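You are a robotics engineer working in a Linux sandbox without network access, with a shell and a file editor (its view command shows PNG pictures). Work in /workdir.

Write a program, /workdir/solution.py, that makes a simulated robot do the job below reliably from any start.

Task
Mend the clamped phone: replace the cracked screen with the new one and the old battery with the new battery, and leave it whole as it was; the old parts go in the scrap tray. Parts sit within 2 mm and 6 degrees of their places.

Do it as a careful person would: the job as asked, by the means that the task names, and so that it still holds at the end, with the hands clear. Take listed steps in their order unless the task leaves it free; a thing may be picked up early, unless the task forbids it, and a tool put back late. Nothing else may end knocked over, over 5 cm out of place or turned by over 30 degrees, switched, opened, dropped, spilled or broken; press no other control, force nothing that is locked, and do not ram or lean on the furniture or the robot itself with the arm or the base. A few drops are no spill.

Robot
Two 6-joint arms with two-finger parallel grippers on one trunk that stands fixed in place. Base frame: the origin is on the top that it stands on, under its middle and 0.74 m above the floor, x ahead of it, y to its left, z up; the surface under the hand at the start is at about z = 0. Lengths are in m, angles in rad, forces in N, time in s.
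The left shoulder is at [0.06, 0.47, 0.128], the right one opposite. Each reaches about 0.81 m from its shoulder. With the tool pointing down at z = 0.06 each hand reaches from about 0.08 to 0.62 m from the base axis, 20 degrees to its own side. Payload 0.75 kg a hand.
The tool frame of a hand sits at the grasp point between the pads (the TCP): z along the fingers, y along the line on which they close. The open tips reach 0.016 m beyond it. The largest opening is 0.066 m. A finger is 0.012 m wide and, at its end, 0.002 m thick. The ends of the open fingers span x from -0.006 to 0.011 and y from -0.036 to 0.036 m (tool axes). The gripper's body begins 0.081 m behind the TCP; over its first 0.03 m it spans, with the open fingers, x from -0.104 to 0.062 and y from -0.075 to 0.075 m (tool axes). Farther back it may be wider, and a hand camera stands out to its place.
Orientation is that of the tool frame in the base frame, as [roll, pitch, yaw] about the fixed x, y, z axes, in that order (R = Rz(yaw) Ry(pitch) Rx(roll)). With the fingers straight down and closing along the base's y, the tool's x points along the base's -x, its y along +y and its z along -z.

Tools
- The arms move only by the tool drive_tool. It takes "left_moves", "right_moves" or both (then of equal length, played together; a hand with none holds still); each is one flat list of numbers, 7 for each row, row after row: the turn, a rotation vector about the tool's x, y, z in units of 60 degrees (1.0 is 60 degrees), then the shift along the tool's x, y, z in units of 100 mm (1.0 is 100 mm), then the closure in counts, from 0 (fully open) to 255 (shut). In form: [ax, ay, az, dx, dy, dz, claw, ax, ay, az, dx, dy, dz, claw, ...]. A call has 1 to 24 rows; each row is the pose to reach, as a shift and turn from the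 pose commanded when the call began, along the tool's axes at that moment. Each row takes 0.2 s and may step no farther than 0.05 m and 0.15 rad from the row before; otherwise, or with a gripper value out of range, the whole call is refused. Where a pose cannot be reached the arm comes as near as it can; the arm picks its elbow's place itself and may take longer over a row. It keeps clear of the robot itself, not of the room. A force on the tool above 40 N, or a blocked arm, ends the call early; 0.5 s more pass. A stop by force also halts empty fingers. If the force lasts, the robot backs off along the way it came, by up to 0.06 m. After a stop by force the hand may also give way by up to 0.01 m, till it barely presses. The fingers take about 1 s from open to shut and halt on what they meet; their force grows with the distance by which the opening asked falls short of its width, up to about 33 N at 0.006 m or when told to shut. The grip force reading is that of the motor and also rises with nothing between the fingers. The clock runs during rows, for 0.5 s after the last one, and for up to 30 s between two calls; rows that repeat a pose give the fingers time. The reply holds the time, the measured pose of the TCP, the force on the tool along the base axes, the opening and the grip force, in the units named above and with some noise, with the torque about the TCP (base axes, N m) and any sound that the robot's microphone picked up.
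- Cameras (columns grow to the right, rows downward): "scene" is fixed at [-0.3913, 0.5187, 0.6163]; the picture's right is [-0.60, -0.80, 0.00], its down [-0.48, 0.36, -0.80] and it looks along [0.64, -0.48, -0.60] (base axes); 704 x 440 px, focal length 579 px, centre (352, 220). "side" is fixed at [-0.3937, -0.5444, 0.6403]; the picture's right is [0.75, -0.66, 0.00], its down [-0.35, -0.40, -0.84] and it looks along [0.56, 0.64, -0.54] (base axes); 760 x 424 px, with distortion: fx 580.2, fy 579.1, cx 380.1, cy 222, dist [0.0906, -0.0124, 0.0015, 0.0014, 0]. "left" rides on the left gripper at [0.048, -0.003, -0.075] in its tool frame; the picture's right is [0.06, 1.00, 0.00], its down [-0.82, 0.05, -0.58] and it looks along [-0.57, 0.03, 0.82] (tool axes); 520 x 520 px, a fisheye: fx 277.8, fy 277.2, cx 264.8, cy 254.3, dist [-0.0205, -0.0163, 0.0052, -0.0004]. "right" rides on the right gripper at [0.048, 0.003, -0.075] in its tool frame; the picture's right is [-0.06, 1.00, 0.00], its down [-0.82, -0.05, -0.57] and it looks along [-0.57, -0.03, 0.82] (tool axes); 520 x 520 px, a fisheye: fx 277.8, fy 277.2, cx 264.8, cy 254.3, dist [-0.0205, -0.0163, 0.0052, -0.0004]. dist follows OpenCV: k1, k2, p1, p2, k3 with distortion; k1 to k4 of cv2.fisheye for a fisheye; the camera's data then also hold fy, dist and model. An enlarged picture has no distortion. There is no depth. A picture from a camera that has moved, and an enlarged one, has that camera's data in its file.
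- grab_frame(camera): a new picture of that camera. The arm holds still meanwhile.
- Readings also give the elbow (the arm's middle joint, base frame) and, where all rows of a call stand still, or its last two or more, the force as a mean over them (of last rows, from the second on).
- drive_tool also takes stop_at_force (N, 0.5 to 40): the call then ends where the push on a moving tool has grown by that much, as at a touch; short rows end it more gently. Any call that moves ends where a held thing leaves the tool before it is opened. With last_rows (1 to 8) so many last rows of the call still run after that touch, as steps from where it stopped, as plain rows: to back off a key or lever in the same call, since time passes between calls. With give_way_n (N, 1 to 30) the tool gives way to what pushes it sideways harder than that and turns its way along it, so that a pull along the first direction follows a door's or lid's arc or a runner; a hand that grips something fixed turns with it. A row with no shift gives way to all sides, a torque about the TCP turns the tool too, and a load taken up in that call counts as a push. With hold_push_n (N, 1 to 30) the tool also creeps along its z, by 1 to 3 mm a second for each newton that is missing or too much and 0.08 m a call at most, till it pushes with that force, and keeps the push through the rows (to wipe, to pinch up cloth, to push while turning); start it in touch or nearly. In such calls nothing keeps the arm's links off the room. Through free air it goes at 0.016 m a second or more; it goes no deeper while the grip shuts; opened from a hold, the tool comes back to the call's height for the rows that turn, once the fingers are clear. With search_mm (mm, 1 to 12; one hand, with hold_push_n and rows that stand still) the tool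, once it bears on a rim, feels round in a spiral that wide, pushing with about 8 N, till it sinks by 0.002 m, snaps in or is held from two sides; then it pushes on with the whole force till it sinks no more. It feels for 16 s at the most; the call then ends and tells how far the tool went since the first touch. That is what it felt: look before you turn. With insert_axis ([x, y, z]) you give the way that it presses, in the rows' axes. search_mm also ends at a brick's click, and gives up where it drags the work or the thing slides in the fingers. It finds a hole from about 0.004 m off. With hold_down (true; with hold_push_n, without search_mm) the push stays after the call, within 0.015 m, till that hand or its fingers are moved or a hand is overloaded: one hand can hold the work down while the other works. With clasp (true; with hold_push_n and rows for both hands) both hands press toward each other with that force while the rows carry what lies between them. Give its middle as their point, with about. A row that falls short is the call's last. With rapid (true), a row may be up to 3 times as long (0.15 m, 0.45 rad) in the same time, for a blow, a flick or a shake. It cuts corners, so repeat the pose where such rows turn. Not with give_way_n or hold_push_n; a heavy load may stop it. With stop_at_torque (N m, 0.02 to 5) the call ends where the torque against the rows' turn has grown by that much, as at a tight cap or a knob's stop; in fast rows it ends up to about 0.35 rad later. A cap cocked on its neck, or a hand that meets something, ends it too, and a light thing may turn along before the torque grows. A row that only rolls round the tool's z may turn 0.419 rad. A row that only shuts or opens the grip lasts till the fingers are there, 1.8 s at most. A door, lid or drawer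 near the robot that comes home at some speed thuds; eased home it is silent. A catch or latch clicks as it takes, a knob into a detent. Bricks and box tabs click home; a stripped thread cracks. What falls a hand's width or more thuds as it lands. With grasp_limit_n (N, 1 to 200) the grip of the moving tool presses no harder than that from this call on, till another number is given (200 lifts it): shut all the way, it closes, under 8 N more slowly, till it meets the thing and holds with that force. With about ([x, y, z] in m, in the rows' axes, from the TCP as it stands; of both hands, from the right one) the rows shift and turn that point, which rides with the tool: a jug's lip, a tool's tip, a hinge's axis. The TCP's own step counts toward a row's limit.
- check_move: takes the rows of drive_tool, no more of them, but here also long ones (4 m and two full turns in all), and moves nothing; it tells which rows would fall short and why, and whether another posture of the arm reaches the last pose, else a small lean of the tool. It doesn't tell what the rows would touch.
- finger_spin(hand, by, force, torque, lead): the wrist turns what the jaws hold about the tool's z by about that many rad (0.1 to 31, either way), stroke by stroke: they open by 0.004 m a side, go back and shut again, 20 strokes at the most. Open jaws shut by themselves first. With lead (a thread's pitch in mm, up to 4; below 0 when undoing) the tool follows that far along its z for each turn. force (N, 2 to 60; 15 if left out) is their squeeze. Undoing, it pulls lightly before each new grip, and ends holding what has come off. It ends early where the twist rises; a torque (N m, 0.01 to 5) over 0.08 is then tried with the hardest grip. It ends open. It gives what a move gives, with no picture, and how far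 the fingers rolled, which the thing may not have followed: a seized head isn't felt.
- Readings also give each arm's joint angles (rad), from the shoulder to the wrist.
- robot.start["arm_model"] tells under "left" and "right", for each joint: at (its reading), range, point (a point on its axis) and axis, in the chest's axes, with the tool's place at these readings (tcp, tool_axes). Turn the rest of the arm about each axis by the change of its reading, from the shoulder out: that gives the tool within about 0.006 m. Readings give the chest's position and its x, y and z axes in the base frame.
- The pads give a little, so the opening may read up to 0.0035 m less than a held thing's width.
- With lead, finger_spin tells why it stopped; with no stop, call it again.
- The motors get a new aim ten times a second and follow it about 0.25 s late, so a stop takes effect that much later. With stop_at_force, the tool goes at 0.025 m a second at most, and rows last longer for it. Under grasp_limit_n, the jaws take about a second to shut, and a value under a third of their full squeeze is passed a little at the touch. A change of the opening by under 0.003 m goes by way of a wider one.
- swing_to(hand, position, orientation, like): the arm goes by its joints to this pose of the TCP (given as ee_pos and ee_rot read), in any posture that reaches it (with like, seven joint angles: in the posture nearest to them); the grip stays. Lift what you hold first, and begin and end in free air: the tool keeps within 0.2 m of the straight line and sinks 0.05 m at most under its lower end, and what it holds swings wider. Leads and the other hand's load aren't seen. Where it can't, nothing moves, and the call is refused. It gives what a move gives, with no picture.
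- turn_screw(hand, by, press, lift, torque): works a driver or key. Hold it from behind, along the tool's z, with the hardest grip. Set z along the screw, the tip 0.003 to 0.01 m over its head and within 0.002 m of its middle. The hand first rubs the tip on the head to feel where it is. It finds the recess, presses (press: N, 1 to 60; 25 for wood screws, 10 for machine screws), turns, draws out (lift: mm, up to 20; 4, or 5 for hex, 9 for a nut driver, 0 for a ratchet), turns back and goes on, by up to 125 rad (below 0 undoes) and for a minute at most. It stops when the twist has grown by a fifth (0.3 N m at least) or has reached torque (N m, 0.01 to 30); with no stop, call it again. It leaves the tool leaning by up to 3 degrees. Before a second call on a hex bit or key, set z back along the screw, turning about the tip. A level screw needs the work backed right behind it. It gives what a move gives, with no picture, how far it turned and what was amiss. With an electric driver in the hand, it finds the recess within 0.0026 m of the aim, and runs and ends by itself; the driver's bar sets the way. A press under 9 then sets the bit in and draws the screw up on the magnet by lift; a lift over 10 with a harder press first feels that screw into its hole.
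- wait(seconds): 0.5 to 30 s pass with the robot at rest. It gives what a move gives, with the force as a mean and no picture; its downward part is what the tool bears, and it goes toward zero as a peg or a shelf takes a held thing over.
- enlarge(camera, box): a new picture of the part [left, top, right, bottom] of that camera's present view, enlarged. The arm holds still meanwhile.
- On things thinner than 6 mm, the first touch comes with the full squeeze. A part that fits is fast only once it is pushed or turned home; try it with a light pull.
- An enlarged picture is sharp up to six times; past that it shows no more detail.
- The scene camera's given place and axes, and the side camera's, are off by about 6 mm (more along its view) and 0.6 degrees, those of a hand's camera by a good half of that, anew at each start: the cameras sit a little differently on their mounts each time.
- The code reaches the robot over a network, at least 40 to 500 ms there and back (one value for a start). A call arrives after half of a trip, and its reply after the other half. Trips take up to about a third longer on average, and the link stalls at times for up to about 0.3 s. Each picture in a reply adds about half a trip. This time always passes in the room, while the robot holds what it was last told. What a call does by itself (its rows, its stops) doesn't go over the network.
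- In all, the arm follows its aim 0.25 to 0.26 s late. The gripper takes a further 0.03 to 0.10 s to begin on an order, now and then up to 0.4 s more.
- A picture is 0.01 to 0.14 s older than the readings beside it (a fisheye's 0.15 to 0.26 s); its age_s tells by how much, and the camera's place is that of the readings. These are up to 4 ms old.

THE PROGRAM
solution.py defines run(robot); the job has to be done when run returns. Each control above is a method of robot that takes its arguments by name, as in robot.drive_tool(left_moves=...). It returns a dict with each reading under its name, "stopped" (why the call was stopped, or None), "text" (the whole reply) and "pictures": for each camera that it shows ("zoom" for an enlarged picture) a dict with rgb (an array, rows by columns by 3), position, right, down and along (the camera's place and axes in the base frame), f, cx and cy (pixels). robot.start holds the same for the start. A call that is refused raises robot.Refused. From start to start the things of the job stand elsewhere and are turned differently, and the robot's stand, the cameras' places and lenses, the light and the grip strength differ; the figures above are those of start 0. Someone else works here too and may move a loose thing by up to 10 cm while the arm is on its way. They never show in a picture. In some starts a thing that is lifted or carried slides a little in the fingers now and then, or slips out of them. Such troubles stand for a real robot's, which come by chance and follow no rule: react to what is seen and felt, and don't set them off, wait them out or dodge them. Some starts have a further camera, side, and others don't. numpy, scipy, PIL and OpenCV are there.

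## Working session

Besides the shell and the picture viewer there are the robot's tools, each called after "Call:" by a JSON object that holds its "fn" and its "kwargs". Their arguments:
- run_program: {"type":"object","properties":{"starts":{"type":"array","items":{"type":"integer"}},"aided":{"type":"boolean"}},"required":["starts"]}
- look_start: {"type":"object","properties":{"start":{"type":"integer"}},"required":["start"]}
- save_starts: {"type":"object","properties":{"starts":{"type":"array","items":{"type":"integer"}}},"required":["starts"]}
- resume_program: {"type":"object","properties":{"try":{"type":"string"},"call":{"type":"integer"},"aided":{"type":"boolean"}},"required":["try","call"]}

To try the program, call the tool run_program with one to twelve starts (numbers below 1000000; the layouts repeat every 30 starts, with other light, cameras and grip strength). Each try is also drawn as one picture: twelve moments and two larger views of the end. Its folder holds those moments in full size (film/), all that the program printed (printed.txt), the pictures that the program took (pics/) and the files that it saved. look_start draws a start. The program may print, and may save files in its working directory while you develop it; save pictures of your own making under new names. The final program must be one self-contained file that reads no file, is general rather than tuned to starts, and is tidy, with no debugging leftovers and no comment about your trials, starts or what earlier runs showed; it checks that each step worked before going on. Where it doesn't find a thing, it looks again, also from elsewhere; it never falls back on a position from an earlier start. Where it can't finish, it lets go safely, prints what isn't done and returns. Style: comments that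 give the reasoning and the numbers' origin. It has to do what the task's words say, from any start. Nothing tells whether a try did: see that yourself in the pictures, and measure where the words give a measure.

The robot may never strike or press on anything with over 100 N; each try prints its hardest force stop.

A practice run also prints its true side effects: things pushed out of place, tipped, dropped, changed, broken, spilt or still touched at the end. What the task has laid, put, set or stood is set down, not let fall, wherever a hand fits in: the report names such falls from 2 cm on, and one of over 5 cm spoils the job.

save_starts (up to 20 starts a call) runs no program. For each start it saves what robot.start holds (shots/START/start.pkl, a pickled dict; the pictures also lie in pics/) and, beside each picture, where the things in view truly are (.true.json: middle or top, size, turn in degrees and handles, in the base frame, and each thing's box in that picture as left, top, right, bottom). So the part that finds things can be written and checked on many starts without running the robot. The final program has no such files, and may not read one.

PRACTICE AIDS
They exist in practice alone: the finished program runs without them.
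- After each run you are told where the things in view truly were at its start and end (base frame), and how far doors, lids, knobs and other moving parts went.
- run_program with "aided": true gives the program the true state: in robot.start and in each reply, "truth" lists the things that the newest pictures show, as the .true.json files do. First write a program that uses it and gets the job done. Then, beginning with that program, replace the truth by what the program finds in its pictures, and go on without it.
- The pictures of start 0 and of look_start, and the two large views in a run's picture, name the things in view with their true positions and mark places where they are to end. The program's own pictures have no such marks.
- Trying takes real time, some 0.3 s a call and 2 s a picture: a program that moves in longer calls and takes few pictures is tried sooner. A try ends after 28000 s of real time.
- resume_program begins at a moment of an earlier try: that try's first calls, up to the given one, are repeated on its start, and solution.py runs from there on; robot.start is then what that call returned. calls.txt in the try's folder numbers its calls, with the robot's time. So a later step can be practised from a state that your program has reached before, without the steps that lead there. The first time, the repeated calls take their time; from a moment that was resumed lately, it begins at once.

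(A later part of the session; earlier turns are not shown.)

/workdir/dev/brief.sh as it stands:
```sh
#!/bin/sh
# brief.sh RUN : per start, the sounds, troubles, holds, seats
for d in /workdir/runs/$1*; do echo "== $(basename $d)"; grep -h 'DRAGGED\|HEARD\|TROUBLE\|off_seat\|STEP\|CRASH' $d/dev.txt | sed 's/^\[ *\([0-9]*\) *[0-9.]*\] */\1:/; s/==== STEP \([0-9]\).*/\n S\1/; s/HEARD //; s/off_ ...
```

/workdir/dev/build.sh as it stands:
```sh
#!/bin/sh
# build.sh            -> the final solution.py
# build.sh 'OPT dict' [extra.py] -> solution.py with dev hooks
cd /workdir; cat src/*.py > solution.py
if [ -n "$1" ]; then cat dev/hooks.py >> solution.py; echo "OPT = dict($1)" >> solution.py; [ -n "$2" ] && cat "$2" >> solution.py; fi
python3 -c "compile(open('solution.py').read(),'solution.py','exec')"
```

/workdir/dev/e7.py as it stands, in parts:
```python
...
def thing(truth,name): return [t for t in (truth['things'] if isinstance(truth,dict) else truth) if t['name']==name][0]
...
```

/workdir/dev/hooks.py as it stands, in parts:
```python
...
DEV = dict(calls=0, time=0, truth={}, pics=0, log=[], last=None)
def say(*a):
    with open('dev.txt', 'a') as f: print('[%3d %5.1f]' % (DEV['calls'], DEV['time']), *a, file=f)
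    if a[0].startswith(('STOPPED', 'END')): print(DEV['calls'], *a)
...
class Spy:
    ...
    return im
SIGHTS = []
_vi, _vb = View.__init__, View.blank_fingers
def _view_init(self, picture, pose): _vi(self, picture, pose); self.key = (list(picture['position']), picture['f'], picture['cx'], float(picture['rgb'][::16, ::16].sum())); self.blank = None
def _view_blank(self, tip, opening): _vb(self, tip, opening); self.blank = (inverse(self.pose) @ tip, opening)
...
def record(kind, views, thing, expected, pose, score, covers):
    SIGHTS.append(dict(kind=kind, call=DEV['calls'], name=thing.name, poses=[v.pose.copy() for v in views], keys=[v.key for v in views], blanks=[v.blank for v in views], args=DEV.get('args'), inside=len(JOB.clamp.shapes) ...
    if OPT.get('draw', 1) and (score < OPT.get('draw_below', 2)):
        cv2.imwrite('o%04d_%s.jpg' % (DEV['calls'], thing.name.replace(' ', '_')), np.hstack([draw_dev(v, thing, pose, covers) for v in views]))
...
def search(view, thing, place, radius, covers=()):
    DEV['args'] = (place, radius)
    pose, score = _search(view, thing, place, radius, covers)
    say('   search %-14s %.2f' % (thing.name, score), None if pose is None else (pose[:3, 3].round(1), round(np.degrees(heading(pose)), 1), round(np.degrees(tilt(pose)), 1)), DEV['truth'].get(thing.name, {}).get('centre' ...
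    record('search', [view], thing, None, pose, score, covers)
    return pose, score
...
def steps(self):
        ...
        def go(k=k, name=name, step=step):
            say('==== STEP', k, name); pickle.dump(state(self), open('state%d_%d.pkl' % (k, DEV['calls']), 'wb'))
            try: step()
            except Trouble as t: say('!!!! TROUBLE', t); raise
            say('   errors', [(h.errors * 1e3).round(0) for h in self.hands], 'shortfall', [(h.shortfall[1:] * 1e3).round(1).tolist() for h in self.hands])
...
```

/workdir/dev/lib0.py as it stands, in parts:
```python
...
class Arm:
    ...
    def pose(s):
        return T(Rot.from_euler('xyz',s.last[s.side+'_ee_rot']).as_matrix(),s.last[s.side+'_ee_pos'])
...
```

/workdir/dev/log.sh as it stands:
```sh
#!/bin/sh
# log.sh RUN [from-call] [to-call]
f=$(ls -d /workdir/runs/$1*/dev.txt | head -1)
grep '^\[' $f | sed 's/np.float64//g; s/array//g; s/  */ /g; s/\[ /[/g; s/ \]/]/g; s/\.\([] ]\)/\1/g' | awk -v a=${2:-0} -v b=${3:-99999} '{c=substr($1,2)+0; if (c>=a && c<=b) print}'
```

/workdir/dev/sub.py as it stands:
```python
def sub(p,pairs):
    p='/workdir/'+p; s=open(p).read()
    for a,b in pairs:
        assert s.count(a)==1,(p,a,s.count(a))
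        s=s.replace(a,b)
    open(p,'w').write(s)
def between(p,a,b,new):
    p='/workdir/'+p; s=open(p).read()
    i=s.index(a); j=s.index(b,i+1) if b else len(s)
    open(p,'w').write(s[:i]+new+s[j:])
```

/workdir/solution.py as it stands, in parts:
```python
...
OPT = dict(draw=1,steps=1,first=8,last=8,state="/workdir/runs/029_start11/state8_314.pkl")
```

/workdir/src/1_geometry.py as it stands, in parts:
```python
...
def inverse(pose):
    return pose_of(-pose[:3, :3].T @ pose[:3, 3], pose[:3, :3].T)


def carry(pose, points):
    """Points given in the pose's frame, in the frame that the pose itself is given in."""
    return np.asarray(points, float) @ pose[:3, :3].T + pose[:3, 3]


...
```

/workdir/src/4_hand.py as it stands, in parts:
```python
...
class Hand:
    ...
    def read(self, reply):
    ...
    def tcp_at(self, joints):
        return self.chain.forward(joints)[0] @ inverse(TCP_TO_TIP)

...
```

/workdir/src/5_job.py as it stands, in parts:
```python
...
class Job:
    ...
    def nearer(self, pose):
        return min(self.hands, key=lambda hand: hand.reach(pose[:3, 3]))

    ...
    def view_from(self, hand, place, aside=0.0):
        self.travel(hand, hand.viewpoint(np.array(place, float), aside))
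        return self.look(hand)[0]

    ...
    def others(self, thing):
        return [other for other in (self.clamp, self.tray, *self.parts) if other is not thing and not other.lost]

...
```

```bash
cd /workdir; dev/log.sh 031 | grep -v 'errors' | cut -c1-170
```

```text
[314 0.0] ==== STEP 8 put back the coil plate
[315 438.2] glide left [190 71 80] j6 -0.31 [0.51 0.36 0.84] [-0 0.2 -0.1]
[316 442.8] glide left [186 66 80] j6 1.19 [-0.05 -0.77 -2.23] [0.3 -0 -0]
[317 444.6] glide left [169 71 110] j6 1.18 [0.27 -0.37 0.36] [0.1 0.1 0]
[319 445.6] follow clamp 0.95 moved [0.09 -0.5 0.09] [-0 0.1 0.1] 
[319 445.6] search coil plate 0.80 (([131.8, 82.3, 7.5]), (0.3), (9.0)) [0.137, 0.077, 0.006]
[319 445.6] search coil plate 0.80 (([131.7, 82.3, 7.5]), (0.2), (9.4)) [0.137, 0.077, 0.006]
[319 445.6] search coil plate 0.80 (([131.7, 82.3, 7.5]), (0.2), (9.2)) [0.137, 0.077, 0.006]
[320 452.2] glide left [139 121 140] j6 1.23 [1.89 -0.13 -0.91] [0.3 -0.1 0.1]
[322 453.2] follow clamp 0.93 moved [0.97 -0.03 -0.31] [-0 -0.2 0.2] 
[322 453.2] search coil plate 0.71 (([131.6, 82.5, 7.2]), (-0.1), (2.1)) [0.137, 0.077, 0.006]
[322 453.2] search coil plate 0.70 (([131.4, 82.7, 8.5]), (-0.1), (2.2)) [0.137, 0.077, 0.006]
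[322 453.2] search coil plate 0.71 (([131.2, 83.2, 10.8]), (0.4), (2.8)) [0.137, 0.077, 0.006]
[323 462.4] glide left [199 21 140] j6 1.17 [0.56 1.51 -0.53] [-0.2 0.1 -0.2]
[326 464.5] follow clamp 0.98 moved [-0.25 -0.64 1.08] [-0.1 -0.2 -0.1] 
[326 464.5] search coil plate 0.92 (([132.1, 81.9, 8.6]), (0.3), (8.5)) [0.137, 0.077, 0.006]
[326 464.5] search coil plate 0.92 (([132.1, 81.9, 8.6]), (0.3), (8.6)) [0.137, 0.077, 0.006]
[326 464.5] search coil plate 0.90 (([132.7, 81.5, 9.9]), (-179.2), (4.4)) [0.137, 0.077, 0.006]
[326 464.5] grasp coil plate left along 0 way 1 depth -12.4
[327 470.0] glide left [190 52 91] j6 1.16 [-0.59 -0.05 -1.45] [0.2 -0.1 0.1]
[328 474.0] glide left [193 56 91] j6 -0.11 [-0.74 -0.89 -0.43] [-0 -0.4 0.2]
[329 476.2] glide left [132 82 42] j6 -0.11 [0.21 -2.07 -0.66] [0.1 -0.2 0]
[330 477.5] open left 48.6 -> 49.1 0.0
[333 478.6] follow clamp 0.97 moved [0.98 1.76 -0.46] [0.1 0.1 -0.1] 
[333 478.6] follow coil plate 0.70 moved [-0.82 0.53 -0.83] [0.7 -0.6 -0.7] in clamp [-56.58 17.4 7.67] [0.6 -9.2 0.4]
[333 478.6] grasp coil plate left along 0 way 1 depth -13.0
[334 481.0] open left 0 -> 0.1 22.9
[335 483.5] glide left [121 82 10] j6 -0.26 [0.99 0.85 -0.05] [0.1 0.3 -0.2]
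[336 485.1] step [0.38 0.78 -0.71] [-0.1 0.1 -0.2]
[336 485.1] touch left 1 [0.38 0.78 -0.71] [-0.1 0.1 -0.2]
[337 486.7] push 3 tip [-66.24 16.9 5.66] [[-0.4, 2.2, 3.6] 0.1
[338 488.0] push 3 tip [-66.73 16.97 5.61] [[3.6, 0.8, 7.2] 0.1
[339 489.4] push 3 tip [-71.3 16.07 5.23] [[3.5, -2.3, 5.5] 0.1
[340 490.8] push 3 tip [-77.18 16.45 4.03] [[2.1, -3.5, 6.0] 0.1
[341 492.1] push 3 tip [-77.93 16.4 4.03] [[4.6, -2.0, 10.0] 0.1
[342 493.5] push 3 tip [-93.74 17.13 1.52] [[0.3, -0.6, 1.8] 0.1
[343 494.9] push 3 tip [-95.2 16.82 0.42] [[1.7, -1.3, 7.1] 0.1
[344 497.7] glide left [93 82 50] j6 -0.18 [0.27 0.45 0.67] [-0.1 -0 -0.2]
[345 499.4] open left 66.0 -> 66.0 0.1
[346 501.8] glide left [189 83 80] j6 -0.18 [1.01 -0.59 0.61] [-0 0 -0.1]
[347 506.2] glide left [186 78 80] j6 1.26 [0.59 -0.85 -0.17] [0.2 0.1 0.3]
[348 508.2] glide left [133 83 110] j6 1.27 [2.02 -0.95 0.06] [0.1 0.1 0.1]
[350 509.2] follow clamp 0.94 moved [-0.59 -1.02 -0.46] [-0.2 -0.1 0.1] 
[350 509.2] search coil plate 0.79 (([130.3, 82.1, 8]), (-0.1), (2.0)) [0.136, 0.077, 0.006]
[350 509.2] search coil plate 0.79 (([130.3, 82.1, 8.1]), (0.2), (2.0)) [0.136, 0.077, 0.006]
[350 509.2] search coil plate 0.40 (([129.9, 82.1, 10.1]), (84.0), (0.2)) [0.136, 0.077, 0.006]
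[351 515.5] glide left [103 133 140] j6 1.34 [1.17 -1.01 -0.06] [0.1 0 -0.1]
[353 516.5] follow clamp 0.93 moved [0.15 0.35 -0.11] [0.1 -0 0.1] 
[353 516.5] search coil plate 0.78 (([130.1, 82.8, 8.9]), (0.4), (9.8)) [0.136, 0.077, 0.006]
[353 516.5] search coil plate 0.78 (([130.1, 82.8, 8.9]), (0.4), (9.8)) [0.136, 0.077, 0.006]
[353 516.5] search coil plate 0.78 (([130.1, 82.8, 8.8]), (0.5), (9.4)) [0.136, 0.077, 0.006]
[354 524.1] glide left [163 33 140] j6 1.23 [-0.06 0.36 0.53] [0 0 0]
[356 525.1] follow clamp 0.93 moved [-0.29 -0.61 0.62] [0.2 0.3 -0] 
[356 525.1] search coil plate 0.85 (([130.7, 82.1, 7.6]), (0.0), (9.5)) [0.136, 0.077, 0.006]
[356 525.1] search coil plate 0.85 (([130.7, 82.1, 7.5]), (-0.0), (9.9)) [0.136, 0.077, 0.006]
[356 525.1] search coil plate 0.50 (([130.2, 81.7, 9.4]), (103.5), (26.5)) [0.136, 0.077, 0.006]
[356 525.1] DRAGGED coil plate [0.136, 0.077, 0.006]
[356 525.1] grasp coil plate left along 0 way 1 depth -11.3
[357 531.5] glide left [190 58 90] j6 1.23 [-1.29 0.34 -1.01] [0.2 -0.1 -0.3]
[358 535.7] glide left [193 62 90] j6 -0.09 [0.12 -0.35 -1.1] [-0 -0.1 -0.1]
[359 538.1] glide left [131 82 42] j6 -0.09 [-1.49 -0.81 -0.13] [0.1 -0.4 -0]
[360 539.4] open left 48.6 -> 49.2 0.0
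[363 540.5] follow clamp 0.98 moved [0.71 1.59 0.3] [-0.1 -0.2 -0.3] 
[363 540.5] follow coil plate 0.70 moved [-0.28 0.13 0.15] [0.7 0.4 -0.2] in clamp [-57.61 17.23 7.72] [0.6 -9.2 0.5]
[363 540.5] grasp coil plate left along 0 way 1 depth -9.8
[364 543.0] open left 0 -> 0.0 26.1
[365 545.4] glide left [120 87 10] j6 -0.25 [0.38 0.39 -0.33] [-0.1 0.2 -0.3]
[366 547.0] step [-0.12 0.12 0.09] [0.1 -0 0.1]
[366 547.0] touch left 1 [-0.12 0.12 0.09] [0.1 -0 0.1]
[367 548.6] push 3 tip [-67.81 21.69 5.72] [[1.0, -1.4, 5.3] 0.0
[368 549.9] push 3 tip [-68.11 21.77 5.65] [[2.8, -2.2, 8.4] 0.0
[369 551.3] push 3 tip [-69.09 21.92 5.58] [[4.5, -2.3, 9.1] 0.0
[370 552.8] push 3 tip [-75.73 22.06 5] [[4.2, -3.4, 6.5] 0.0
[371 554.2] push 3 tip [-87.57 23.77 2.78] [[0.9, -0.9, 1.5] 0.0
[372 555.6] push 3 tip [-92.43 23.97 0.29] [[1.9, 0.0, 5.6] 0.0
[373 556.9] push 3 tip [-92.54 23.93 0.31] [[3.1, 0.2, 11.7] 0.0
[374 559.7] glide left [96 89 50] j6 -0.18 [-1 0.72 0.58] [-0.1 -0 -0.1]
[375 561.5] open left 66.0 -> 65.8 0.1
[376 563.9] glide left [189 86 80] j6 -0.18 [0.34 -0.77 1.55] [-0.1 0.2 -0.1]
[377 568.3] glide left [186 82 80] j6 1.26 [0.3 0.37 -0.29] [-0 0.1 0.2]
[378 570.3] glide left [136 84 110] j6 1.27 [1.5 -2.01 -0.52] [0.4 0 -0]
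[381 572.5] follow clamp 0.94 moved [-0.88 -0.57 -0.31] [-0.2 -0 0.1] 
[381 572.5] search coil plate 0.80 (([128.5, 82.3, 8.1]), (-0.1), (1.9)) [0.134, 0.077, 0.006]
[381 572.5] search coil plate 0.80 (([128.5, 82.3, 8.4]), (-0.0), (1.9)) [0.134, 0.077, 0.006]
[381 572.5] search coil plate 0.80 (([128.5, 82.3, 8.8]), (0.0), (1.8)) [0.134, 0.077, 0.006]
[382 579.6] glide left [106 134 140] j6 1.33 [0.72 -0.33 -0.15] [0.2 -0.1 -0.1]
[384 580.7] follow clamp 0.94 moved [0 0.2 -0.59] [0.3 0 0.1] 
[384 580.7] search coil plate 0.77 (([128 , 83 , 9.5]), (-0.0), (3.1)) [0.134, 0.077, 0.006]
[384 580.7] search coil plate 0.76 (([127.4, 83.7, 12.1]), (0.4), (2.7)) [0.134, 0.077, 0.006]
[384 580.7] search coil plate 0.73 (([128.6, 82.5, 7.7]), (0.1), (9.4)) [0.134, 0.077, 0.006]
[385 588.7] glide left [166 34 140] j6 1.22 [0.46 0.35 1.08] [-0.2 0.2 0.1]
[387 589.8] follow clamp 0.92 moved [-0.25 -0.64 1.01] [0 0.3 -0.1] 
[387 589.8] search coil plate 0.97 (([128.9, 82.2, 7.2]), (0.0), (10.1)) [0.134, 0.077, 0.006]
[387 589.8] search coil plate 0.96 (([128.9, 82.2, 7.3]), (0.1), (9.9)) [0.134, 0.077, 0.006]
[387 589.8] search coil plate 0.96 (([128.9, 82.2, 7.2]), (0.1), (9.9)) [0.134, 0.077, 0.006]
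[387 589.8] DRAGGED coil plate [0.134, 0.077, 0.006]
[387 589.8] grasp coil plate left along 0 way 1 depth -3.2
[388 594.0] glide left [190 58 90] j6 1.23 [-0.58 0.01 -0.82] [0.1 -0.1 -0.2]
[389 598.2] glide left [193 63 90] j6 -0.08 [-1.02 -0.35 -0.49] [0 -0.3 0]
[390 600.6] glide left [129 82 42] j6 -0.08 [-1.65 -1.29 -0.95] [0.1 -0.3 0.2]
[391 601.8] open left 48.6 -> 48.7 0.1
[394 602.8] follow clamp 0.98 moved [0.76 1.6 0.55] [-0.2 -0.2 -0.2] 
[394 602.8] follow coil plate 0.69 moved [-0.26 0.06 0.42] [0.1 0.7 -0.1] in clamp [-59.46 17.27 7.62] [0.6 -9.3 0.6]
[394 602.8] grasp coil plate left along 0 way 1 depth -3.5
[395 605.2] open left 0 -> 0.0 25.5
[396 607.6] glide left [118 87 10] j6 -0.25 [0.34 -0.32 0.75] [0.1 0.1 0]
[397 609.2] step [0.14 0.23 -0.19] [-0 0.1 0]
[397 609.2] touch left 1 [0.14 0.23 -0.19] [-0 0.1 0]
[398 610.8] push 3 tip [-70.06 21.66 5.51] [[0.5, -0.1, 5.4] 0.0
[399 612.2] push 3 tip [-70.74 21.71 5.35] [[2.8, -2.1, 8.0] 0.0
[400 613.5] push 3 tip [-74.06 21.87 4.71] [[2.9, -3.2, 5.0] 0.0
[401 614.9] push 3 tip [-76.83 21.51 4.29] [[4.3, -3.5, 7.9] 0.0
[402 616.3] push 3 tip [-90.88 23.23 1.7] [[0.4, -1.0, 1.5] 0.0
[403 617.7] push 3 tip [-93.49 23.97 0.43] [[1.9, 0.3, 6.6] 0.0
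[404 619.0] push 3 tip [-93.49 24 0.45] [[3.5, -2.8, 9.6] 0.0
[405 621.8] glide left [95 89 50] j6 -0.17 [0.1 0.48 0.33] [-0.1 0 -0.1]
[406 623.6] open left 66.0 -> 65.8 0.0
[407 626.0] glide left [189 87 80] j6 -0.17 [1.38 -0.25 0.76] [0.1 0.4 -0.1]
[408 630.4] glide left [186 83 80] j6 1.26 [0.15 -0.49 0.65] [-0.2 0 0.3]
[409 632.4] glide left [135 84 110] j6 1.26 [1.39 0.28 -1.21] [0.2 0.1 0.1]
[413 635.5] follow clamp 0.94 moved [-1.08 -1.2 -0.53] [-0.1 0.1 0.1] 
[413 635.5] search coil plate 0.93 (([127.4, 82 , 7.7]), (-1.1), (2.3)) [0.133, 0.077, 0.005]
[413 635.5] search coil plate 0.91 (([127.3, 82 , 8]), (-1.1), (2.2)) [0.133, 0.077, 0.005]
[413 635.5] search coil plate 0.89 (([127.3, 82 , 8.3]), (-0.9), (2.1)) [0.133, 0.077, 0.005]
[413 635.5] DRAGGED coil plate [0.133, 0.077, 0.005]
[413 635.5] grasp coil plate left along 0 way 1 depth -7.2
[414 642.1] glide left [190 83 77] j6 1.27 [-1.67 -0.01 0.9] [-0 -0.2 -0.3]
[415 646.7] glide left [193 88 77] j6 -0.24 [-0.47 -1.38 -0.25] [-0 -0 0.2]
[416 648.9] glide left [127 82 42] j6 -0.24 [-1.58 -1.07 0.1] [0 -0.1 -0.1]
[417 650.0] open left 48.6 -> 48.3 0.2
[420 651.1] follow clamp 0.97 moved [0.92 0.96 0.78] [0.2 -0.1 -0.2] 
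[420 651.1] follow coil plate 0.75 moved [0.05 -0.08 -0.32] [-0.2 -4.9 -0.1] in clamp [-60.55 16.91 7.39] [0.4 -7.1 -0.5]
[420 651.1] grasp coil plate left along 0 way 1 depth -1.7
[421 653.4] open left 0 -> 0.1 25.8
[422 655.9] glide left [117 81 10] j6 -0.27 [0.17 -1.46 0.74] [0.2 0.2 0.3]
[423 657.6] step [0.64 0.17 -0.12] [-0 0.2 -0.2]
[423 657.6] touch left 1 [0.64 0.17 -0.12] [-0 0.2 -0.2]
[424 659.2] push 3 tip [-70.8 15.94 5.46] [[1.0, -0.6, 3.7] 0.1
[425 660.6] push 3 tip [-71.07 15.91 5.4] [[2.6, -1.1, 6.4] 0.1
[426 661.9] push 3 tip [-74.1 15.76 5.26] [[4.3, -2.7, 7.0] 0.1
[427 663.3] push 3 tip [-83.28 16.38 3.83] [[2.0, -0.9, 6.0] 0.1
[428 664.7] push 3 tip [-84.22 16.29 3.55] [[3.7, -2.9, 9.8] 0.1
[429 666.1] push 3 tip [-88.62 14.79 3.65] [[3.5, -2.5, 9.6] 0.1
[430 667.4] push 3 tip [-94.28 14.62 3.57] [[3.7, -2.1, 7.9] 0.1
[431 670.1] glide left [94 80 50] j6 -0.18 [0.51 -0.82 -0.11] [-0.1 0.1 -0.1]
[432 671.9] open left 66.0 -> 66.1 0.1
[433 674.3] glide left [189 81 80] j6 -0.18 [-0.86 0.56 0.51] [0.1 0 -0.2]
[434 678.7] glide left [186 76 80] j6 1.27 [0.23 0.41 -0.7] [0.1 0.1 -0]
[435 680.6] glide left [134 81 110] j6 1.27 [1.53 -0.82 -0.53] [-0 0.2 -0.1]
[437 681.7] follow clamp 0.99 moved [-0.48 -0.99 -0.54] [-0.3 -0 0.1] 
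[437 681.7] search coil plate 1.00 (([112.6, 81.1, 4.7]), (0.5), (1.1)) [0.118, 0.076, 0.002]
[437 681.7] search coil plate 1.00 (([112.6, 81.1, 4.7]), (0.5), (1.1)) [0.118, 0.076, 0.002]
[437 681.7] search coil plate 1.00 (([112.6, 81.1, 4.8]), (0.5), (1.1)) [0.118, 0.076, 0.002]
[437 681.7] DRAGGED coil plate [0.118, 0.076, 0.002]
[437 681.7] grasp coil plate left along 0 way 1 depth 4.0
[438 686.4] glide left [190 80 77] j6 1.27 [0.18 -0.33 -1.04] [0 -0.1 -0]
[439 690.8] glide left [193 85 77] j6 -0.21 [0.71 -1.18 -1.13] [-0 0.1 0.1]
[440 693.0] glide left [113 81 42] j6 -0.21 [0.18 -2.29 -0.09] [-0.1 0.1 0.2]
[441 694.3] open left 48.6 -> 49.1 0.1
[444 695.4] follow clamp 0.97 moved [0.64 0.36 -0.03] [0.2 0 -0.1] 
[444 695.4] follow coil plate 0.88 moved [0.08 0.05 -0.43] [-0.5 0.8 -0] in clamp [-75.28 15.97 4.25] [0.5 0.4 1.1]
[444 695.4] grasp coil plate left along 0 way 1 depth 4.0
[445 698.1] glide left [113 81 12] j6 -0.23 [-0.92 -0.48 -0.62] [-0 0.1 -0]
[448 699.2] follow clamp 0.88 moved [0.03 -0.11 0.52] [-0.1 -0.1 0.1] 
[448 699.2] follow coil plate 0.88 moved [0 0.01 -0.21] [-0.1 0 -0.1] in clamp [-75.28 15.98 4.05] [0.4 0.4 1.1]
[449 701.5] step [0.71 0.3 0.55] [-0.1 0.2 0.1]
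[449 701.5] settle left 1 [0.71 0.3 0.55] [-0.1 0.2 0.1]
[453 703.7] follow clamp 0.83 moved [0.28 -0.03 0.13] [0 -0.1 -0] 
[453 703.7] follow coil plate 0.90 moved [0.02 0.06 0.08] [0.1 0.1 -0] in clamp [-75.27 16.04 4.13] [0.5 0.5 1.1]
[454 705.8] step [-0.5 0 -0] [-0.1 0.1 0.2]
[454 705.8] touch left 1 [-0.5 0 -0] [-0.1 0.1 0.2]
[457 706.9] follow clamp 0.80 moved [-0.05 0.14 0.08] [0 -0.1 0] 
[457 706.9] follow coil plate 0.92 moved [0.04 -0.03 -0.1] [-0.1 0 0] in clamp [-75.23 16.01 4.02] [0.4 0.5 1.1]
[458 709.1] open left 0 -> 41.5 32.7
[459 713.5] glide left [112 81 45] j6 -0.23 [-1.09 0.09 0.54] [-0.1 -0.1 -0.1]
[462 714.6] follow clamp 0.95 moved [-0.59 0.02 -0.14] [-0.1 0 -0.1] 
[462 714.6] follow coil plate 0.98 moved [-0.21 0.17 0.19] [-0.1 0.2 -0.1] in clamp [-74.8 14.93 48.46] [0.2 0.7 1.2]
[462 714.6] hold [0.1 0.8 3.88] [-0.2 0.2 0]
[463 717.4] glide left [188 53 42] j6 -0.40 [-0.01 1.11 0.84] [0.1 0.2 -0.1]
[466 718.4] follow clamp 0.97 moved [-0.29 -0.59 -0.01] [0.1 0.4 0] 
[466 718.4] follow coil plate 0.68 moved [-0.03 -0.11 -0.08] [0 -0.1 -0.1] in clamp [1.02 -10.6 45.1] [0.2 -0.5 -0]
[466 718.4] hold [0.07 0.69 3.8] [-0.2 0 -0.1]
[467 720.5] step [0.66 -0.97 -0.63] [0.1 0.1 -0.2]
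[467 720.5] settle left 1 [0.66 -0.97 -0.63] [0.1 0.1 -0.2]
[470 721.5] follow clamp 0.95 moved [-0.27 0.04 0.18] [-0 0.2 -0] 
[470 721.5] follow coil plate 0.81 moved [0.01 -0.04 -0.1] [0 -0 0.2] in clamp [-0.68 -10.53 32.35] [0.1 -0.1 0.4]
[470 721.5] hold [0.07 0.65 3.7] [-0.2 -0 0.1]
[471 723.6] step [-0.76 0.11 -0.25] [-0.1 -0.1 -0.4]
[472 725.2] step [-0.61 0.07 -0.76] [-0.2 -0.2 0]
[473 726.7] step [0.41 -0.04 0.64] [-0 0.2 0.1]
[473 726.7] settle left 3 [0.41 -0.04 0.64] [-0 0.2 0.1]
[476 727.8] follow clamp 0.95 moved [0.17 -0.03 -0.05] [-0 0 -0] 
[476 727.8] follow coil plate 0.83 moved [0 -0.02 -0.03] [-0.1 0.1 0] in clamp [-0.21 -10.7 28.38] [0.1 0 -0]
[476 727.8] hold [0.08 0.64 3.68] [-0.3 0 0.1]
[477 729.9] HEARD snap
[477 729.9] step [-0.36 -0.16 -0.76] [-0 -0.1 0]
[478 731.5] push 3 tip [-0.23 -11.55 23.2] [[0.6, -2.6, 10.1] 41.5
[479 732.7] open left 48.6 -> 48.7 0.0
[480 734.9] glide left [188 53 50] j6 -0.41 [-0.31 -0.38 -0.01] [0.1 -0.1 -0.1]
[483 735.9] follow clamp 0.94 moved [0.1 0.18 0.09] [0.2 0 0] 
[483 735.9] follow coil plate 0.83 moved [0.16 -0.02 0.1] [0.1 -0.1 0.2] in clamp [0 -10.95 26.98] [0.1 -0.1 0.1]
[483 735.9] off_seat 0.19
[484 739.4] glide left [232 196 115] j6 -0.41 [-0.98 0.43 0.13] [-0 0 0.1]
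[485 742.6] glide left [230 194 115] j6 0.42 [0.46 -0.6 -0.03] [0.2 -0.1 0.3]
[486 745.6] glide left [280 340 180] j6 0.42 [0.87 0.88 0.98] [-0.1 0 -0.1]
[486 745.6] END cpu 56
```

```bash
cd /workdir; cat > dev/drop.py <<'E'

# ---- forced drops (dev only)
import random
_spy_get = Spy.__getattr__
DROPS = dict(count={}, rng=None)
def _dropping(s, name):
    call = _spy_get(s, name)
    if name != 'drive_tool': return call
    def drive(**kw):
        (key, moves), = [(k, v) for k, v in kw.items() if k.endswith('_moves')]
        hand = JOB.left if key.startswith('left') else JOB.right
        if DROPS['rng'] is None: DROPS['rng'] = random.Random(int(1e4 * s.start['left_ee_pos'][0]) + OPT.get('seed', 0))
        rows = np.reshape(moves, (-1, 7)).copy(); rng = DROPS['rng']
        if hand.part and np.linalg.norm(rows[-1, 3:5]) > 0.3 and rows[0, 6] == 255:
            tag = (DEV.get('step'), hand.part.name)
            tcp = hand.tcp_at(hand.command)
            places = carry(inverse(JOB.clamp.pose) @ tcp, 100 * rows[:-4, 3:6])
            near = [k for k, p in enumerate(places) if abs(p[0]) < 75 and abs(p[1]) < 190]
            if DROPS['count'].get(tag, 0) < OPT.get('drops', 1) and near:
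                DROPS['count'][tag] = DROPS['count'].get(tag, 0) + 1
                k = rng.choice(near)
                # stop at a random point of that row, and open there
                rows = rows[:k + 1]; before = rows[-2] if k else np.r_[np.zeros(6), 255]
                rows[-1, :6] = before[:6] + rng.random() * (rows[-1, :6] - before[:6])
                last = rows[-1].copy(); last[6] = int(255 * max(0, 1 - (hand.part.opening + 8) / 66))
                if k and rng.random() < 0.7:  # on the move
                    last[:6] += rows[-2, :6] - (rows[-3, :6] if k > 1 else 0)
                rows = np.vstack([rows, last, last, last])[:24]
                flat = rows.ravel().tolist()
                for i in range(6, len(flat), 7): flat[i] = int(flat[i])
                call(**{key: flat})
                r = dict(call(**{key: [0, 0, 0, 0, 0, -0.1, int(last[6])] * 2 + [0, 0, 0, 0, 0, -0.1, 255] * 3})); r['stopped'] = 'forced drop'
                say('FORCED', hand.part.name, places[k].round())
                return r
        return call(**kw)
    return drive
Spy.__getattr__ = _dropping
_search_near = Job.search_near
def search_near(self, thing):
    if OPT.get('extra') and DEV.get('seen_drop') != sum(DROPS['count'].values()):
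        DEV['seen_drop'] = sum(DROPS['count'].values()); last = thing.pose[:2, 3]
        for ahead, aside, height in OPT['extra']:
            view = self.view_from(self.nearer(thing.pose), (np.clip(last[0] + ahead, 60, 420), last[1] + aside, height))
            DEV['args'] = thing.pose.copy(); record('extra', [view], thing, thing.pose, None, 2, self.others(thing))
        t = DEV['truth'].get(thing.name if thing.name != 'bracket' else 'connector bracket', {})
        say('FELL', thing.name, t.get('centre') and (1000 * np.array(t['centre']) - np.array(PHONE())).round(), t.get('yaw'), t.get('tilt'))
    _search_near(self, thing)
Job.search_near = search_near
def PHONE():
    p = JOB.clamp.pose[:3, 3]
    return [193 + 50 * round((p[0] - 193) / 50), 10 + 50 * round((p[1] - 10) / 50), 0]
if OPT.get('no_rescue'):
    def _give_up(self, hand, part, *a): raise RuntimeError('needs rescue')
    Job.drag_clear = _give_up
E
python3 - <<'E'
exec(open('/workdir/dev/sub.py').read())
sub('dev/hooks.py',[("            say('==== STEP', k, name);","            DEV['step'] = k; say('==== STEP', k, name);"),
("truth=DEV['truth'].get(thing.name)))","truth=DEV['truth'].get(TRUE_NAME(thing))))"),
("DEV['truth'].get(thing.name, {}).get('centre'))\n    record('search'","DEV['truth'].get(TRUE_NAME(thing), {}).get('centre'))\n    record('search'"),
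("SIGHTS = []\n","SIGHTS = []\ndef TRUE_NAME(thing): return {'bracket': 'connector bracket'}.get(thing.name, thing.name)\n"),
])
E
sed -i "s/grep -h 'DRAGGED/grep -h 'FELL\\\\|DRAGGED/" dev/brief.sh
dev/build.sh 'draw=1,draw_below=0.7,drops=1,no_rescue=1,extra=[(30,0,110),(0,50,140),(60,-50,140),(-20,-30,110),(70,30,110)]' dev/drop.py
```

```text
(no output)
```

Call:
{"fn": "run_program", "kwargs": {"starts": [0,1,2,3,6,7,14,27], "aided": true}}

```text
start 0: the program ran to its end; ended at 412 s after 269 calls; force stops 0; side effects: none; picture: runs/032_start0/film.png
truly, at the start (base frame, m): new battery middle [0.226, 0.227, 0.014], turned -90.0 degrees; new screen middle [0.051, 0.234, 0.006], turned -9.0 degrees; cracked screen middle [0.243, 0.01, 0.027], turned -90.0 degrees; scrap top [0.268, -0.235, 0.004], turned -90.0 degrees; parts board middle [0.383, 0.01, 0.006], turned -90.0 degrees; scrap tray middle [0.268, -0.235, 0.012], turned -90.0 degrees; leaflet middle [0.57, -0.003, 0.133], turned -92.0 degrees; parts board middle [0.184, 0.229, 0.006], turned -90.0 degrees; earpiece middle [0.275, 0.52, 0.007], turned -90.0 degrees; key mat middle [0.211, 0.525, 0.015], turned -90.0 degrees; front shell middle [0.336, 0.565, 0.011], turned -90.0 degrees; parts board middle [0.273, 0.565, 0.006], turned -90.0 degrees; display window middle [0.275, 0.605, 0.013], turned -90.0 degrees
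truly, at the end (base frame, m): new battery middle [0.226, 0.227, 0.014], turned -90.0 degrees; connector bracket middle [0.243, 0.045, 0.025], turned -90.0 degrees; coil plate middle [0.199, 0.011, 0.014], turned -90.0 degrees; new screen middle [0.051, 0.234, 0.006], turned -9.0 degrees; cracked screen middle [0.248, -0.234, 0.007], turned -90.0 degrees; old battery middle [0.243, 0.005, 0.023], turned -90.0 degrees; scrap top [0.268, -0.235, 0.004], turned -90.0 degrees; parts board middle [0.383, 0.01, 0.006], turned -90.0 degrees; scrap tray middle [0.268, -0.235, 0.012], turned -90.0 degrees; parts board middle [0.184, 0.229, 0.006], turned -90.0 degrees; leaflet middle [0.57, -0.003, 0.133], turned -92.0 degrees
Trying again: the cracked screen has left the fingers.
Trying again: the coil plate has left the fingers.
Trying again: the fingertips are -0.5 mm down the sides of the coil plate.
CRASH RuntimeError('needs rescue') ['attempt', 'go', '<lambda>', 'park', 'fetch', 'grip', 'approach', '_give_up']
269 END cpu 35

start 1: the program ran to its end; ended at 1059 s after 659 calls; force stops 0; side effects: none; picture: runs/032_start1/film.png
truly, at the start (base frame, m): new battery middle [0.304, 0.269, 0.014], turned -92.0 degrees; new screen middle [0.416, 0.3, 0.003], turned 94.0 degrees; cracked screen middle [0.243, 0.01, 0.027], turned -90.0 degrees; scrap top [0.268, -0.235, 0.004], turned -90.0 degrees; parts board middle [0.383, 0.01, 0.006], turned -90.0 degrees; leaflet middle [0.566, 0.015, 0.133], turned -91.0 degrees; scrap tray middle [0.268, -0.235, 0.012], turned -90.0 degrees; parts board middle [0.262, 0.271, 0.006], turned -92.0 degrees; earpiece middle [0.275, 0.52, 0.007], turned -90.0 degrees; key mat middle [0.211, 0.525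, 0.015], turned -90.0 degrees
truly, at the end (base frame, m): new battery middle [0.243, 0.005, 0.023], turned -90.0 degrees; connector bracket middle [0.243, 0.045, 0.025], turned -90.0 degrees; coil plate middle [0.193, -0.033, 0.006], turned -87.0 degrees; new screen middle [0.416, 0.3, 0.003], turned 94.0 degrees; cracked screen middle [0.246, -0.229, 0.007], turned -90.0 degrees; old battery middle [0.304, -0.225, 0.006], turned -90.0 degrees; scrap top [0.268, -0.235, 0.004], turned -90.0 degrees; parts board middle [0.262, 0.271, 0.006], turned -92.0 degrees; parts board middle [0.383, 0.01, 0.006], turned -90.0 degrees; scrap tray middle [0.268, -0.235, 0.012], turned -90.0 degrees; key mat middle [0.211, 0.525, 0.015], turned -90.0 degrees; front shell middle [0.336, 0.565, 0.011], turned -90.0 degrees; parts board middle [0.273, 0.565, 0.006], turned -90.0 degrees; display window middle [0.275, 0.605, 0.013], turned -90.0 degrees; small display middle [0.211, 0.61, 0.014], turned -90.0 degrees; leaflet middle [0.566, 0.015, 0.133], turned -91.0 degrees
Trying again: the cracked screen has left the fingers.
Trying again: the coil plate has left the fingers.
Trying again: the bracket has left the fingers.
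Trying again: the old battery has left the fingers.
Trying again: the new battery has left the fingers.
Trying again: the bracket has left the fingers.
CRASH RuntimeError('needs rescue') ['attempt', 'go', '<lambda>', 'install', 'lay_in', 'fetch', 'grip', 'approach', '_give_up']
659 END cpu 80

start 2: the program ran to its end; ended at 915 s after 598 calls; force stops 0; side effects: none; picture: runs/032_start2/film.png
truly, at the start (base frame, m): new battery middle [0.281, 0.222, 0.014], turned -89.0 degrees; new screen middle [0.102, 0.219, 0.006], turned -156.0 degrees; cracked screen middle [0.193, -0.04, 0.027], turned -90.0 degrees; scrap top [0.218, -0.285, 0.004], turned -90.0 degrees; leaflet middle [0.5, 0.005, 0.133], turned -90.0 degrees; parts board middle [0.239, 0.223, 0.006], turned -89.0 degrees; parts board middle [0.333, -0.04, 0.006], turned -90.0 degrees; scrap tray middle [0.218, -0.285, 0.012], turned -90.0 degrees; earpiece middle [0.225, 0.47, 0.007], turned -90.0 degrees; key mat middle [0.161, 0.475, 0.015], turned -90.0 degrees
truly, at the end (base frame, m): new battery middle [0.239, 0.055, 0.007], turned -84.0 degrees; connector bracket middle [0.149, -0.049, 0.007], turned -86.0 degrees; coil plate middle [0.094, -0.095, 0.002], turned -90.0 degrees; new screen middle [0.102, 0.219, 0.006], turned -156.0 degrees; cracked screen middle [0.199, -0.283, 0.007], turned -90.0 degrees; old battery middle [0.254, -0.278, 0.006], turned -90.0 degrees; scrap top [0.218, -0.285, 0.004], turned -90.0 degrees; parts board middle [0.333, -0.04, 0.006], turned -90.0 degrees; parts board middle [0.239, 0.223, 0.006], turned -89.0 degrees; earpiece middle [0.225, 0.47, 0.007], turned -90.0 degrees; front shell middle [0.286, 0.515, 0.011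], turned -90.0 degrees; leaflet middle [0.5, 0.005, 0.133], turned -90.0 degrees; key mat middle [0.161, 0.475, 0.015], turned -90.0 degrees; parts board middle [0.223, 0.515, 0.006], turned -90.0 degrees; display window middle [0.225, 0.555, 0.013], turned -90.0 degrees; small display middle [0.161, 0.56, 0.014], turned -90.0 degrees
Trying again: the cracked screen has left the fingers.
Trying again: the cracked screen is not where it was.
Trying again: the coil plate has left the fingers.
Trying again: the bracket has left the fingers.
Trying again: the bracket is not where it was.
Trying again: the old battery has left the fingers.
Trying again: the new battery has left the fingers.
CRASH RuntimeError('needs rescue') ['attempt', 'go', '<lambda>', 'install', 'lay_in', 'fetch', 'grip', 'approach', '_give_up']
598 END cpu 151

start 3: the program ran to its end; ended at 562 s after 384 calls; force stops 0; side effects: none; picture: runs/032_start3/film.png
truly, at the start (base frame, m): new battery middle [0.35, 0.26, 0.014], turned -117.0 degrees; new screen middle [0.172, 0.058, 0.003], turned 156.0 degrees; cracked screen middle [0.293, 0.01, 0.027], turned -90.0 degrees; scrap top [0.318, -0.235, 0.004], turned -90.0 degrees; scrap tray middle [0.318, -0.235, 0.012], turned -90.0 degrees; parts board middle [0.314, 0.28, 0.006], turned -117.0 degrees; parts board middle [0.433, 0.01, 0.006], turned -90.0 degrees; leaflet middle [0.62, 0.007, 0.133], turned -92.0 degrees; earpiece middle [0.325, 0.52, 0.007], turned -90.0 degrees; key mat middle [0.261, 0.525, 0.015], turned -90.0 degrees
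truly, at the end (base frame, m): new battery middle [0.35, 0.26, 0.014], turned -117.0 degrees; connector bracket middle [0.258, 0.029, 0.014], turned -89.0 degrees; coil plate middle [0.208, 0.141, 0.002], turned -90.0 degrees; new screen middle [0.172, 0.058, 0.003], turned 156.0 degrees; cracked screen middle [0.3, -0.235, 0.007], turned -90.0 degrees; old battery middle [0.293, 0.005, 0.023], turned -90.0 degrees; scrap top [0.318, -0.235, 0.004], turned -90.0 degrees; parts board middle [0.433, 0.01, 0.006], turned -90.0 degrees; parts board middle [0.314, 0.28, 0.006], turned -117.0 degrees; scrap tray middle [0.318, -0.235, 0.012], turned -90.0 degrees; key mat middle [0.261, 0.525, 0.015], turned -90.0 degrees; earpiece middle [0.325, 0.52, 0.007], turned -90.0 degrees; leaflet middle [0.62, 0.007, 0.133], turned -92.0 degrees; parts board middle [0.323, 0.565, 0.006], turned -90.0 degrees; front shell middle [0.386, 0.565, 0.011], turned -90.0 degrees; display window middle [0.325, 0.605, 0.013], turned -90.0 degrees
Trying again: the cracked screen has left the fingers.
Trying again: the coil plate has left the fingers.
Trying again: the bracket has left the fingers.
Trying again: the fingertips are -2.5 mm down the sides of the bracket.
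CRASH RuntimeError('needs rescue') ['attempt', 'go', '<lambda>', 'park', 'fetch', 'grip', 'approach', '_give_up']
384 END cpu 62

start 6: the program ran to its end; ended at 738 s after 498 calls; force stops 0; side effects: none; picture: runs/032_start6/film.png
truly, at the start (base frame, m): new battery middle [0.225, 0.257, 0.014], turned -113.0 degrees; new screen middle [0.068, 0.24, 0.006], turned -31.0 degrees; cracked screen middle [0.243, 0.06, 0.027], turned -90.0 degrees; scrap top [0.268, -0.185, 0.004], turned -90.0 degrees; parts board middle [0.383, 0.06, 0.006], turned -90.0 degrees; scrap tray middle [0.268, -0.185, 0.012], turned -90.0 degrees; leaflet middle [0.555, 0.031, 0.133], turned -91.0 degrees; parts board middle [0.186, 0.275, 0.006], turned -113.0 degrees; earpiece middle [0.275, 0.57, 0.007], turned -90.0 degrees; key mat middle [0.211, 0.575, 0.015], turned -90.0 degrees; front shell middle [0.336, 0.615, 0.011], turned -90.0 degrees; parts board middle [0.273, 0.615, 0.006], turned -90.0 degrees; display window middle [0.275, 0.655, 0.013], turned -90.0 degrees
truly, at the end (base frame, m): new battery middle [0.225, 0.257, 0.014], turned -113.0 degrees; connector bracket middle [0.148, -0.001, 0.002], turned -90.0 degrees; coil plate middle [0.147, 0.084, 0.002], turned -90.0 degrees; new screen middle [0.068, 0.24, 0.006], turned -31.0 degrees; cracked screen middle [0.247, -0.184, 0.007], turned -90.0 degrees; old battery middle [0.279, -0.032, 0.009], turned -125.0 degrees; scrap top [0.268, -0.185, 0.004], turned -90.0 degrees; parts board middle [0.383, 0.06, 0.006], turned -90.0 degrees; scrap tray middle [0.268, -0.185, 0.012], turned -90.0 degrees; parts board middle [0.186, 0.275, 0.006], turned -113.0 degrees; leaflet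 middle [0.555, 0.031, 0.133], turned -91.0 degrees; key mat middle [0.211, 0.575, 0.015], turned -90.0 degrees; front shell middle [0.336, 0.615, 0.011], turned -90.0 degrees; parts board middle [0.273, 0.615, 0.006], turned -90.0 degrees; display window middle [0.275, 0.655, 0.013], turned -90.0 degrees; small display middle [0.211, 0.66, 0.014], turned -90.0 degrees
Trying again: the cracked screen has left the fingers.
Trying again: the coil plate has left the fingers.
Trying again: the bracket has left the fingers.
Trying again: the bracket is not where it was.
Trying again: the old battery has left the fingers.
CRASH RuntimeError('needs rescue') ['attempt', 'go', '<lambda>', 'scrap', 'fetch', 'grip', 'approach', '_give_up']
498 END cpu 55

start 7: the program ran to its end; ended at 1144 s after 684 calls; force stops 0; side effects: none; picture: runs/032_start7/film.png
truly, at the start (base frame, m): new battery middle [0.227, 0.228, 0.014], turned -126.0 degrees; new screen middle [0.392, 0.195, 0.005], turned 96.0 degrees; cracked screen middle [0.243, 0.01, 0.027], turned -90.0 degrees; scrap top [0.268, -0.235, 0.004], turned -90.0 degrees; parts board middle [0.381, 0.011, 0.006], turned -89.0 degrees; leaflet middle [0.565, -0.014, 0.133], turned -93.0 degrees; scrap tray middle [0.268, -0.235, 0.012], turned -90.0 degrees; parts board middle [0.194, 0.254, 0.006], turned -126.0 degrees; earpiece middle [0.275, 0.52, 0.007], turned -90.0 degrees; key mat middle [0.211, 0.525, 0.015], turned -90.0 degrees
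truly, at the end (base frame, m): new battery middle [0.243, 0.006, 0.023], turned -90.0 degrees; connector bracket middle [0.182, 0.086, 0.002], turned -90.0 degrees; coil plate middle [0.147, -0.05, 0.002], turned -90.0 degrees; new screen middle [0.392, 0.195, 0.005], turned 96.0 degrees; cracked screen middle [0.247, -0.233, 0.007], turned -90.0 degrees; old battery middle [0.303, -0.227, 0.006], turned -90.0 degrees; scrap top [0.268, -0.235, 0.004], turned -90.0 degrees; parts board middle [0.194, 0.254, 0.006], turned -126.0 degrees; parts board middle [0.381, 0.011, 0.006], turned -89.0 degrees; scrap tray middle [0.268, -0.235, 0.012], turned -90.0 degrees; leaflet middle [0.565, -0.014, 0.133], turned -93.0 degrees; key mat middle [0.211, 0.525, 0.015], turned -90.0 degrees
Trying again: the cracked screen has left the fingers.
Trying again: the coil plate has left the fingers.
Trying again: the bracket has left the fingers.
Trying again: the old battery has left the fingers.
Trying again: the new battery has left the fingers.
Trying again: the bracket has left the fingers.
CRASH RuntimeError('needs rescue') ['attempt', 'go', '<lambda>', 'install', 'lay_in', 'fetch', 'grip', 'approach', '_give_up']
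684 END cpu 67

start 14: the program ran to its end; ended at 1192 s after 694 calls; force stops 0; side effects: none; picture: runs/032_start14/film.png
truly, at the start (base frame, m): new battery middle [0.28, 0.205, 0.014], turned -74.0 degrees; new screen middle [0.226, -0.024, 0.007], turned 76.0 degrees; cracked screen middle [0.293, -0.04, 0.027], turned -90.0 degrees; scrap top [0.318, -0.285, 0.004], turned -90.0 degrees; parts board middle [0.239, 0.195, 0.006], turned -74.0 degrees; parts board middle [0.433, -0.04, 0.006], turned -90.0 degrees; scrap tray middle [0.318, -0.285, 0.012], turned -90.0 degrees; leaflet middle [0.612, -0.115, 0.133], turned -93.0 degrees; earpiece middle [0.325, 0.47, 0.007], turned -90.0 degrees; key mat middle [0.261, 0.475, 0.015], turned -90.0 degrees; front shell middle [0.386, 0.515, 0.011], turned -90.0 degrees; parts board middle [0.323, 0.515, 0.006], turned -90.0 degrees
truly, at the end (base frame, m): new battery middle [0.293, -0.044, 0.023], turned -90.0 degrees; connector bracket middle [0.236, -0.075, 0.013], turned -87.0 degrees; coil plate middle [0.234, -0.108, 0.01], turned -84.0 degrees; new screen middle [0.226, -0.024, 0.007], turned 76.0 degrees; cracked screen middle [0.297, -0.285, 0.007], turned -90.0 degrees; old battery middle [0.352, -0.281, 0.006], turned -90.0 degrees; scrap top [0.318, -0.285, 0.004], turned -90.0 degrees; scrap tray middle [0.318, -0.285, 0.012], turned -90.0 degrees; key mat middle [0.261, 0.475, 0.015], turned -90.0 degrees; parts board middle [0.239, 0.195, 0.006], turned -74.0 degrees; parts board middle [0.323, 0.515, 0.006], turned -90.0 degrees; front shell middle [0.386, 0.515, 0.011], turned -90.0 degrees; display window middle [0.325, 0.555, 0.013], turned -90.0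 degrees; small display middle [0.261, 0.56, 0.014], turned -90.0 degrees; parts board middle [0.433, -0.04, 0.006], turned -90.0 degrees; leaflet middle [0.612, -0.115, 0.133], turned -93.0 degrees
Trying again: the cracked screen has left the fingers.
Trying again: the coil plate has left the fingers.
Trying again: the bracket has left the fingers.
Trying again: the bracket is not where it was.
Trying again: the old battery has left the fingers.
324 STOPPED stopped (right hand): the held thing left the tool; the commanded pose is now the measured one
Trying again: the old battery has left the fingers.
Trying again: the new battery has left the fingers.
Trying again: the bracket is not where it was.
Trying again: the bracket is not where it was.
Trying again: the bracket is not where it was.
Trying again: the bracket is not where it was.
Trying again: the bracket is not where it was.
Trying again: the bracket is not where it was.
Trying again: the bracket is not where it was.
Trying again: the bracket is not where it was.
Not done: put back the bracket; put back the coil plate; put on the new screen.
694 END cpu 104

start 27: the program ran to its end; ended at 846 s after 570 calls; force stops 0; side effects: none; picture: runs/032_start27/film.png
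truly, at the start (base frame, m): new battery middle [0.188, 0.256, 0.014], turned -82.0 degrees; new screen middle [0.131, -0.009, 0.006], turned -82.0 degrees; cracked screen middle [0.193, 0.06, 0.027], turned -90.0 degrees; scrap top [0.218, -0.185, 0.004], turned -90.0 degrees; parts board middle [0.333, 0.06, 0.006], turned -90.0 degrees; leaflet middle [0.522, 0.117, 0.133], turned -89.0 degrees; scrap tray middle [0.218, -0.185, 0.012], turned -90.0 degrees; parts board middle [0.147, 0.252, 0.006], turned -82.0 degrees; earpiece middle [0.225, 0.57, 0.007], turned -90.0 degrees; front shell middle [0.286, 0.615, 0.011], turned -90.0 degrees; key mat middle [0.161, 0.575, 0.015], turned -90.0 degrees
truly, at the end (base frame, m): new battery middle [0.193, 0.056, 0.023], turned -90.0 degrees; connector bracket middle [0.14, 0.115, 0.006], turned -90.0 degrees; coil plate middle [0.098, 0.119, 0.002], turned -90.0 degrees; new screen middle [0.131, -0.009, 0.006], turned -82.0 degrees; cracked screen middle [0.198, -0.184, 0.007], turned -90.0 degrees; old battery middle [0.254, -0.178, 0.006], turned -90.0 degrees; scrap top [0.218, -0.185, 0.004], turned -90.0 degrees; parts board middle [0.147, 0.252, 0.006], turned -82.0 degrees; parts board middle [0.333, 0.06, 0.006], turned -90.0 degrees; scrap tray middle [0.218, -0.185, 0.012], turned -90.0 degrees; leaflet middle [0.522, 0.117, 0.133], turned -89.0 degrees
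Trying again: the cracked screen has left the fingers.
Trying again: the coil plate has left the fingers.
Trying again: the bracket has left the fingers.
Trying again: the old battery has left the fingers.
Trying again: the new battery has left the fingers.
CRASH RuntimeError('needs rescue') ['attempt', 'go', '<lambda>', 'install', 'lay_in', 'fetch', 'grip', 'approach', '_give_up']
570 END cpu 76
```

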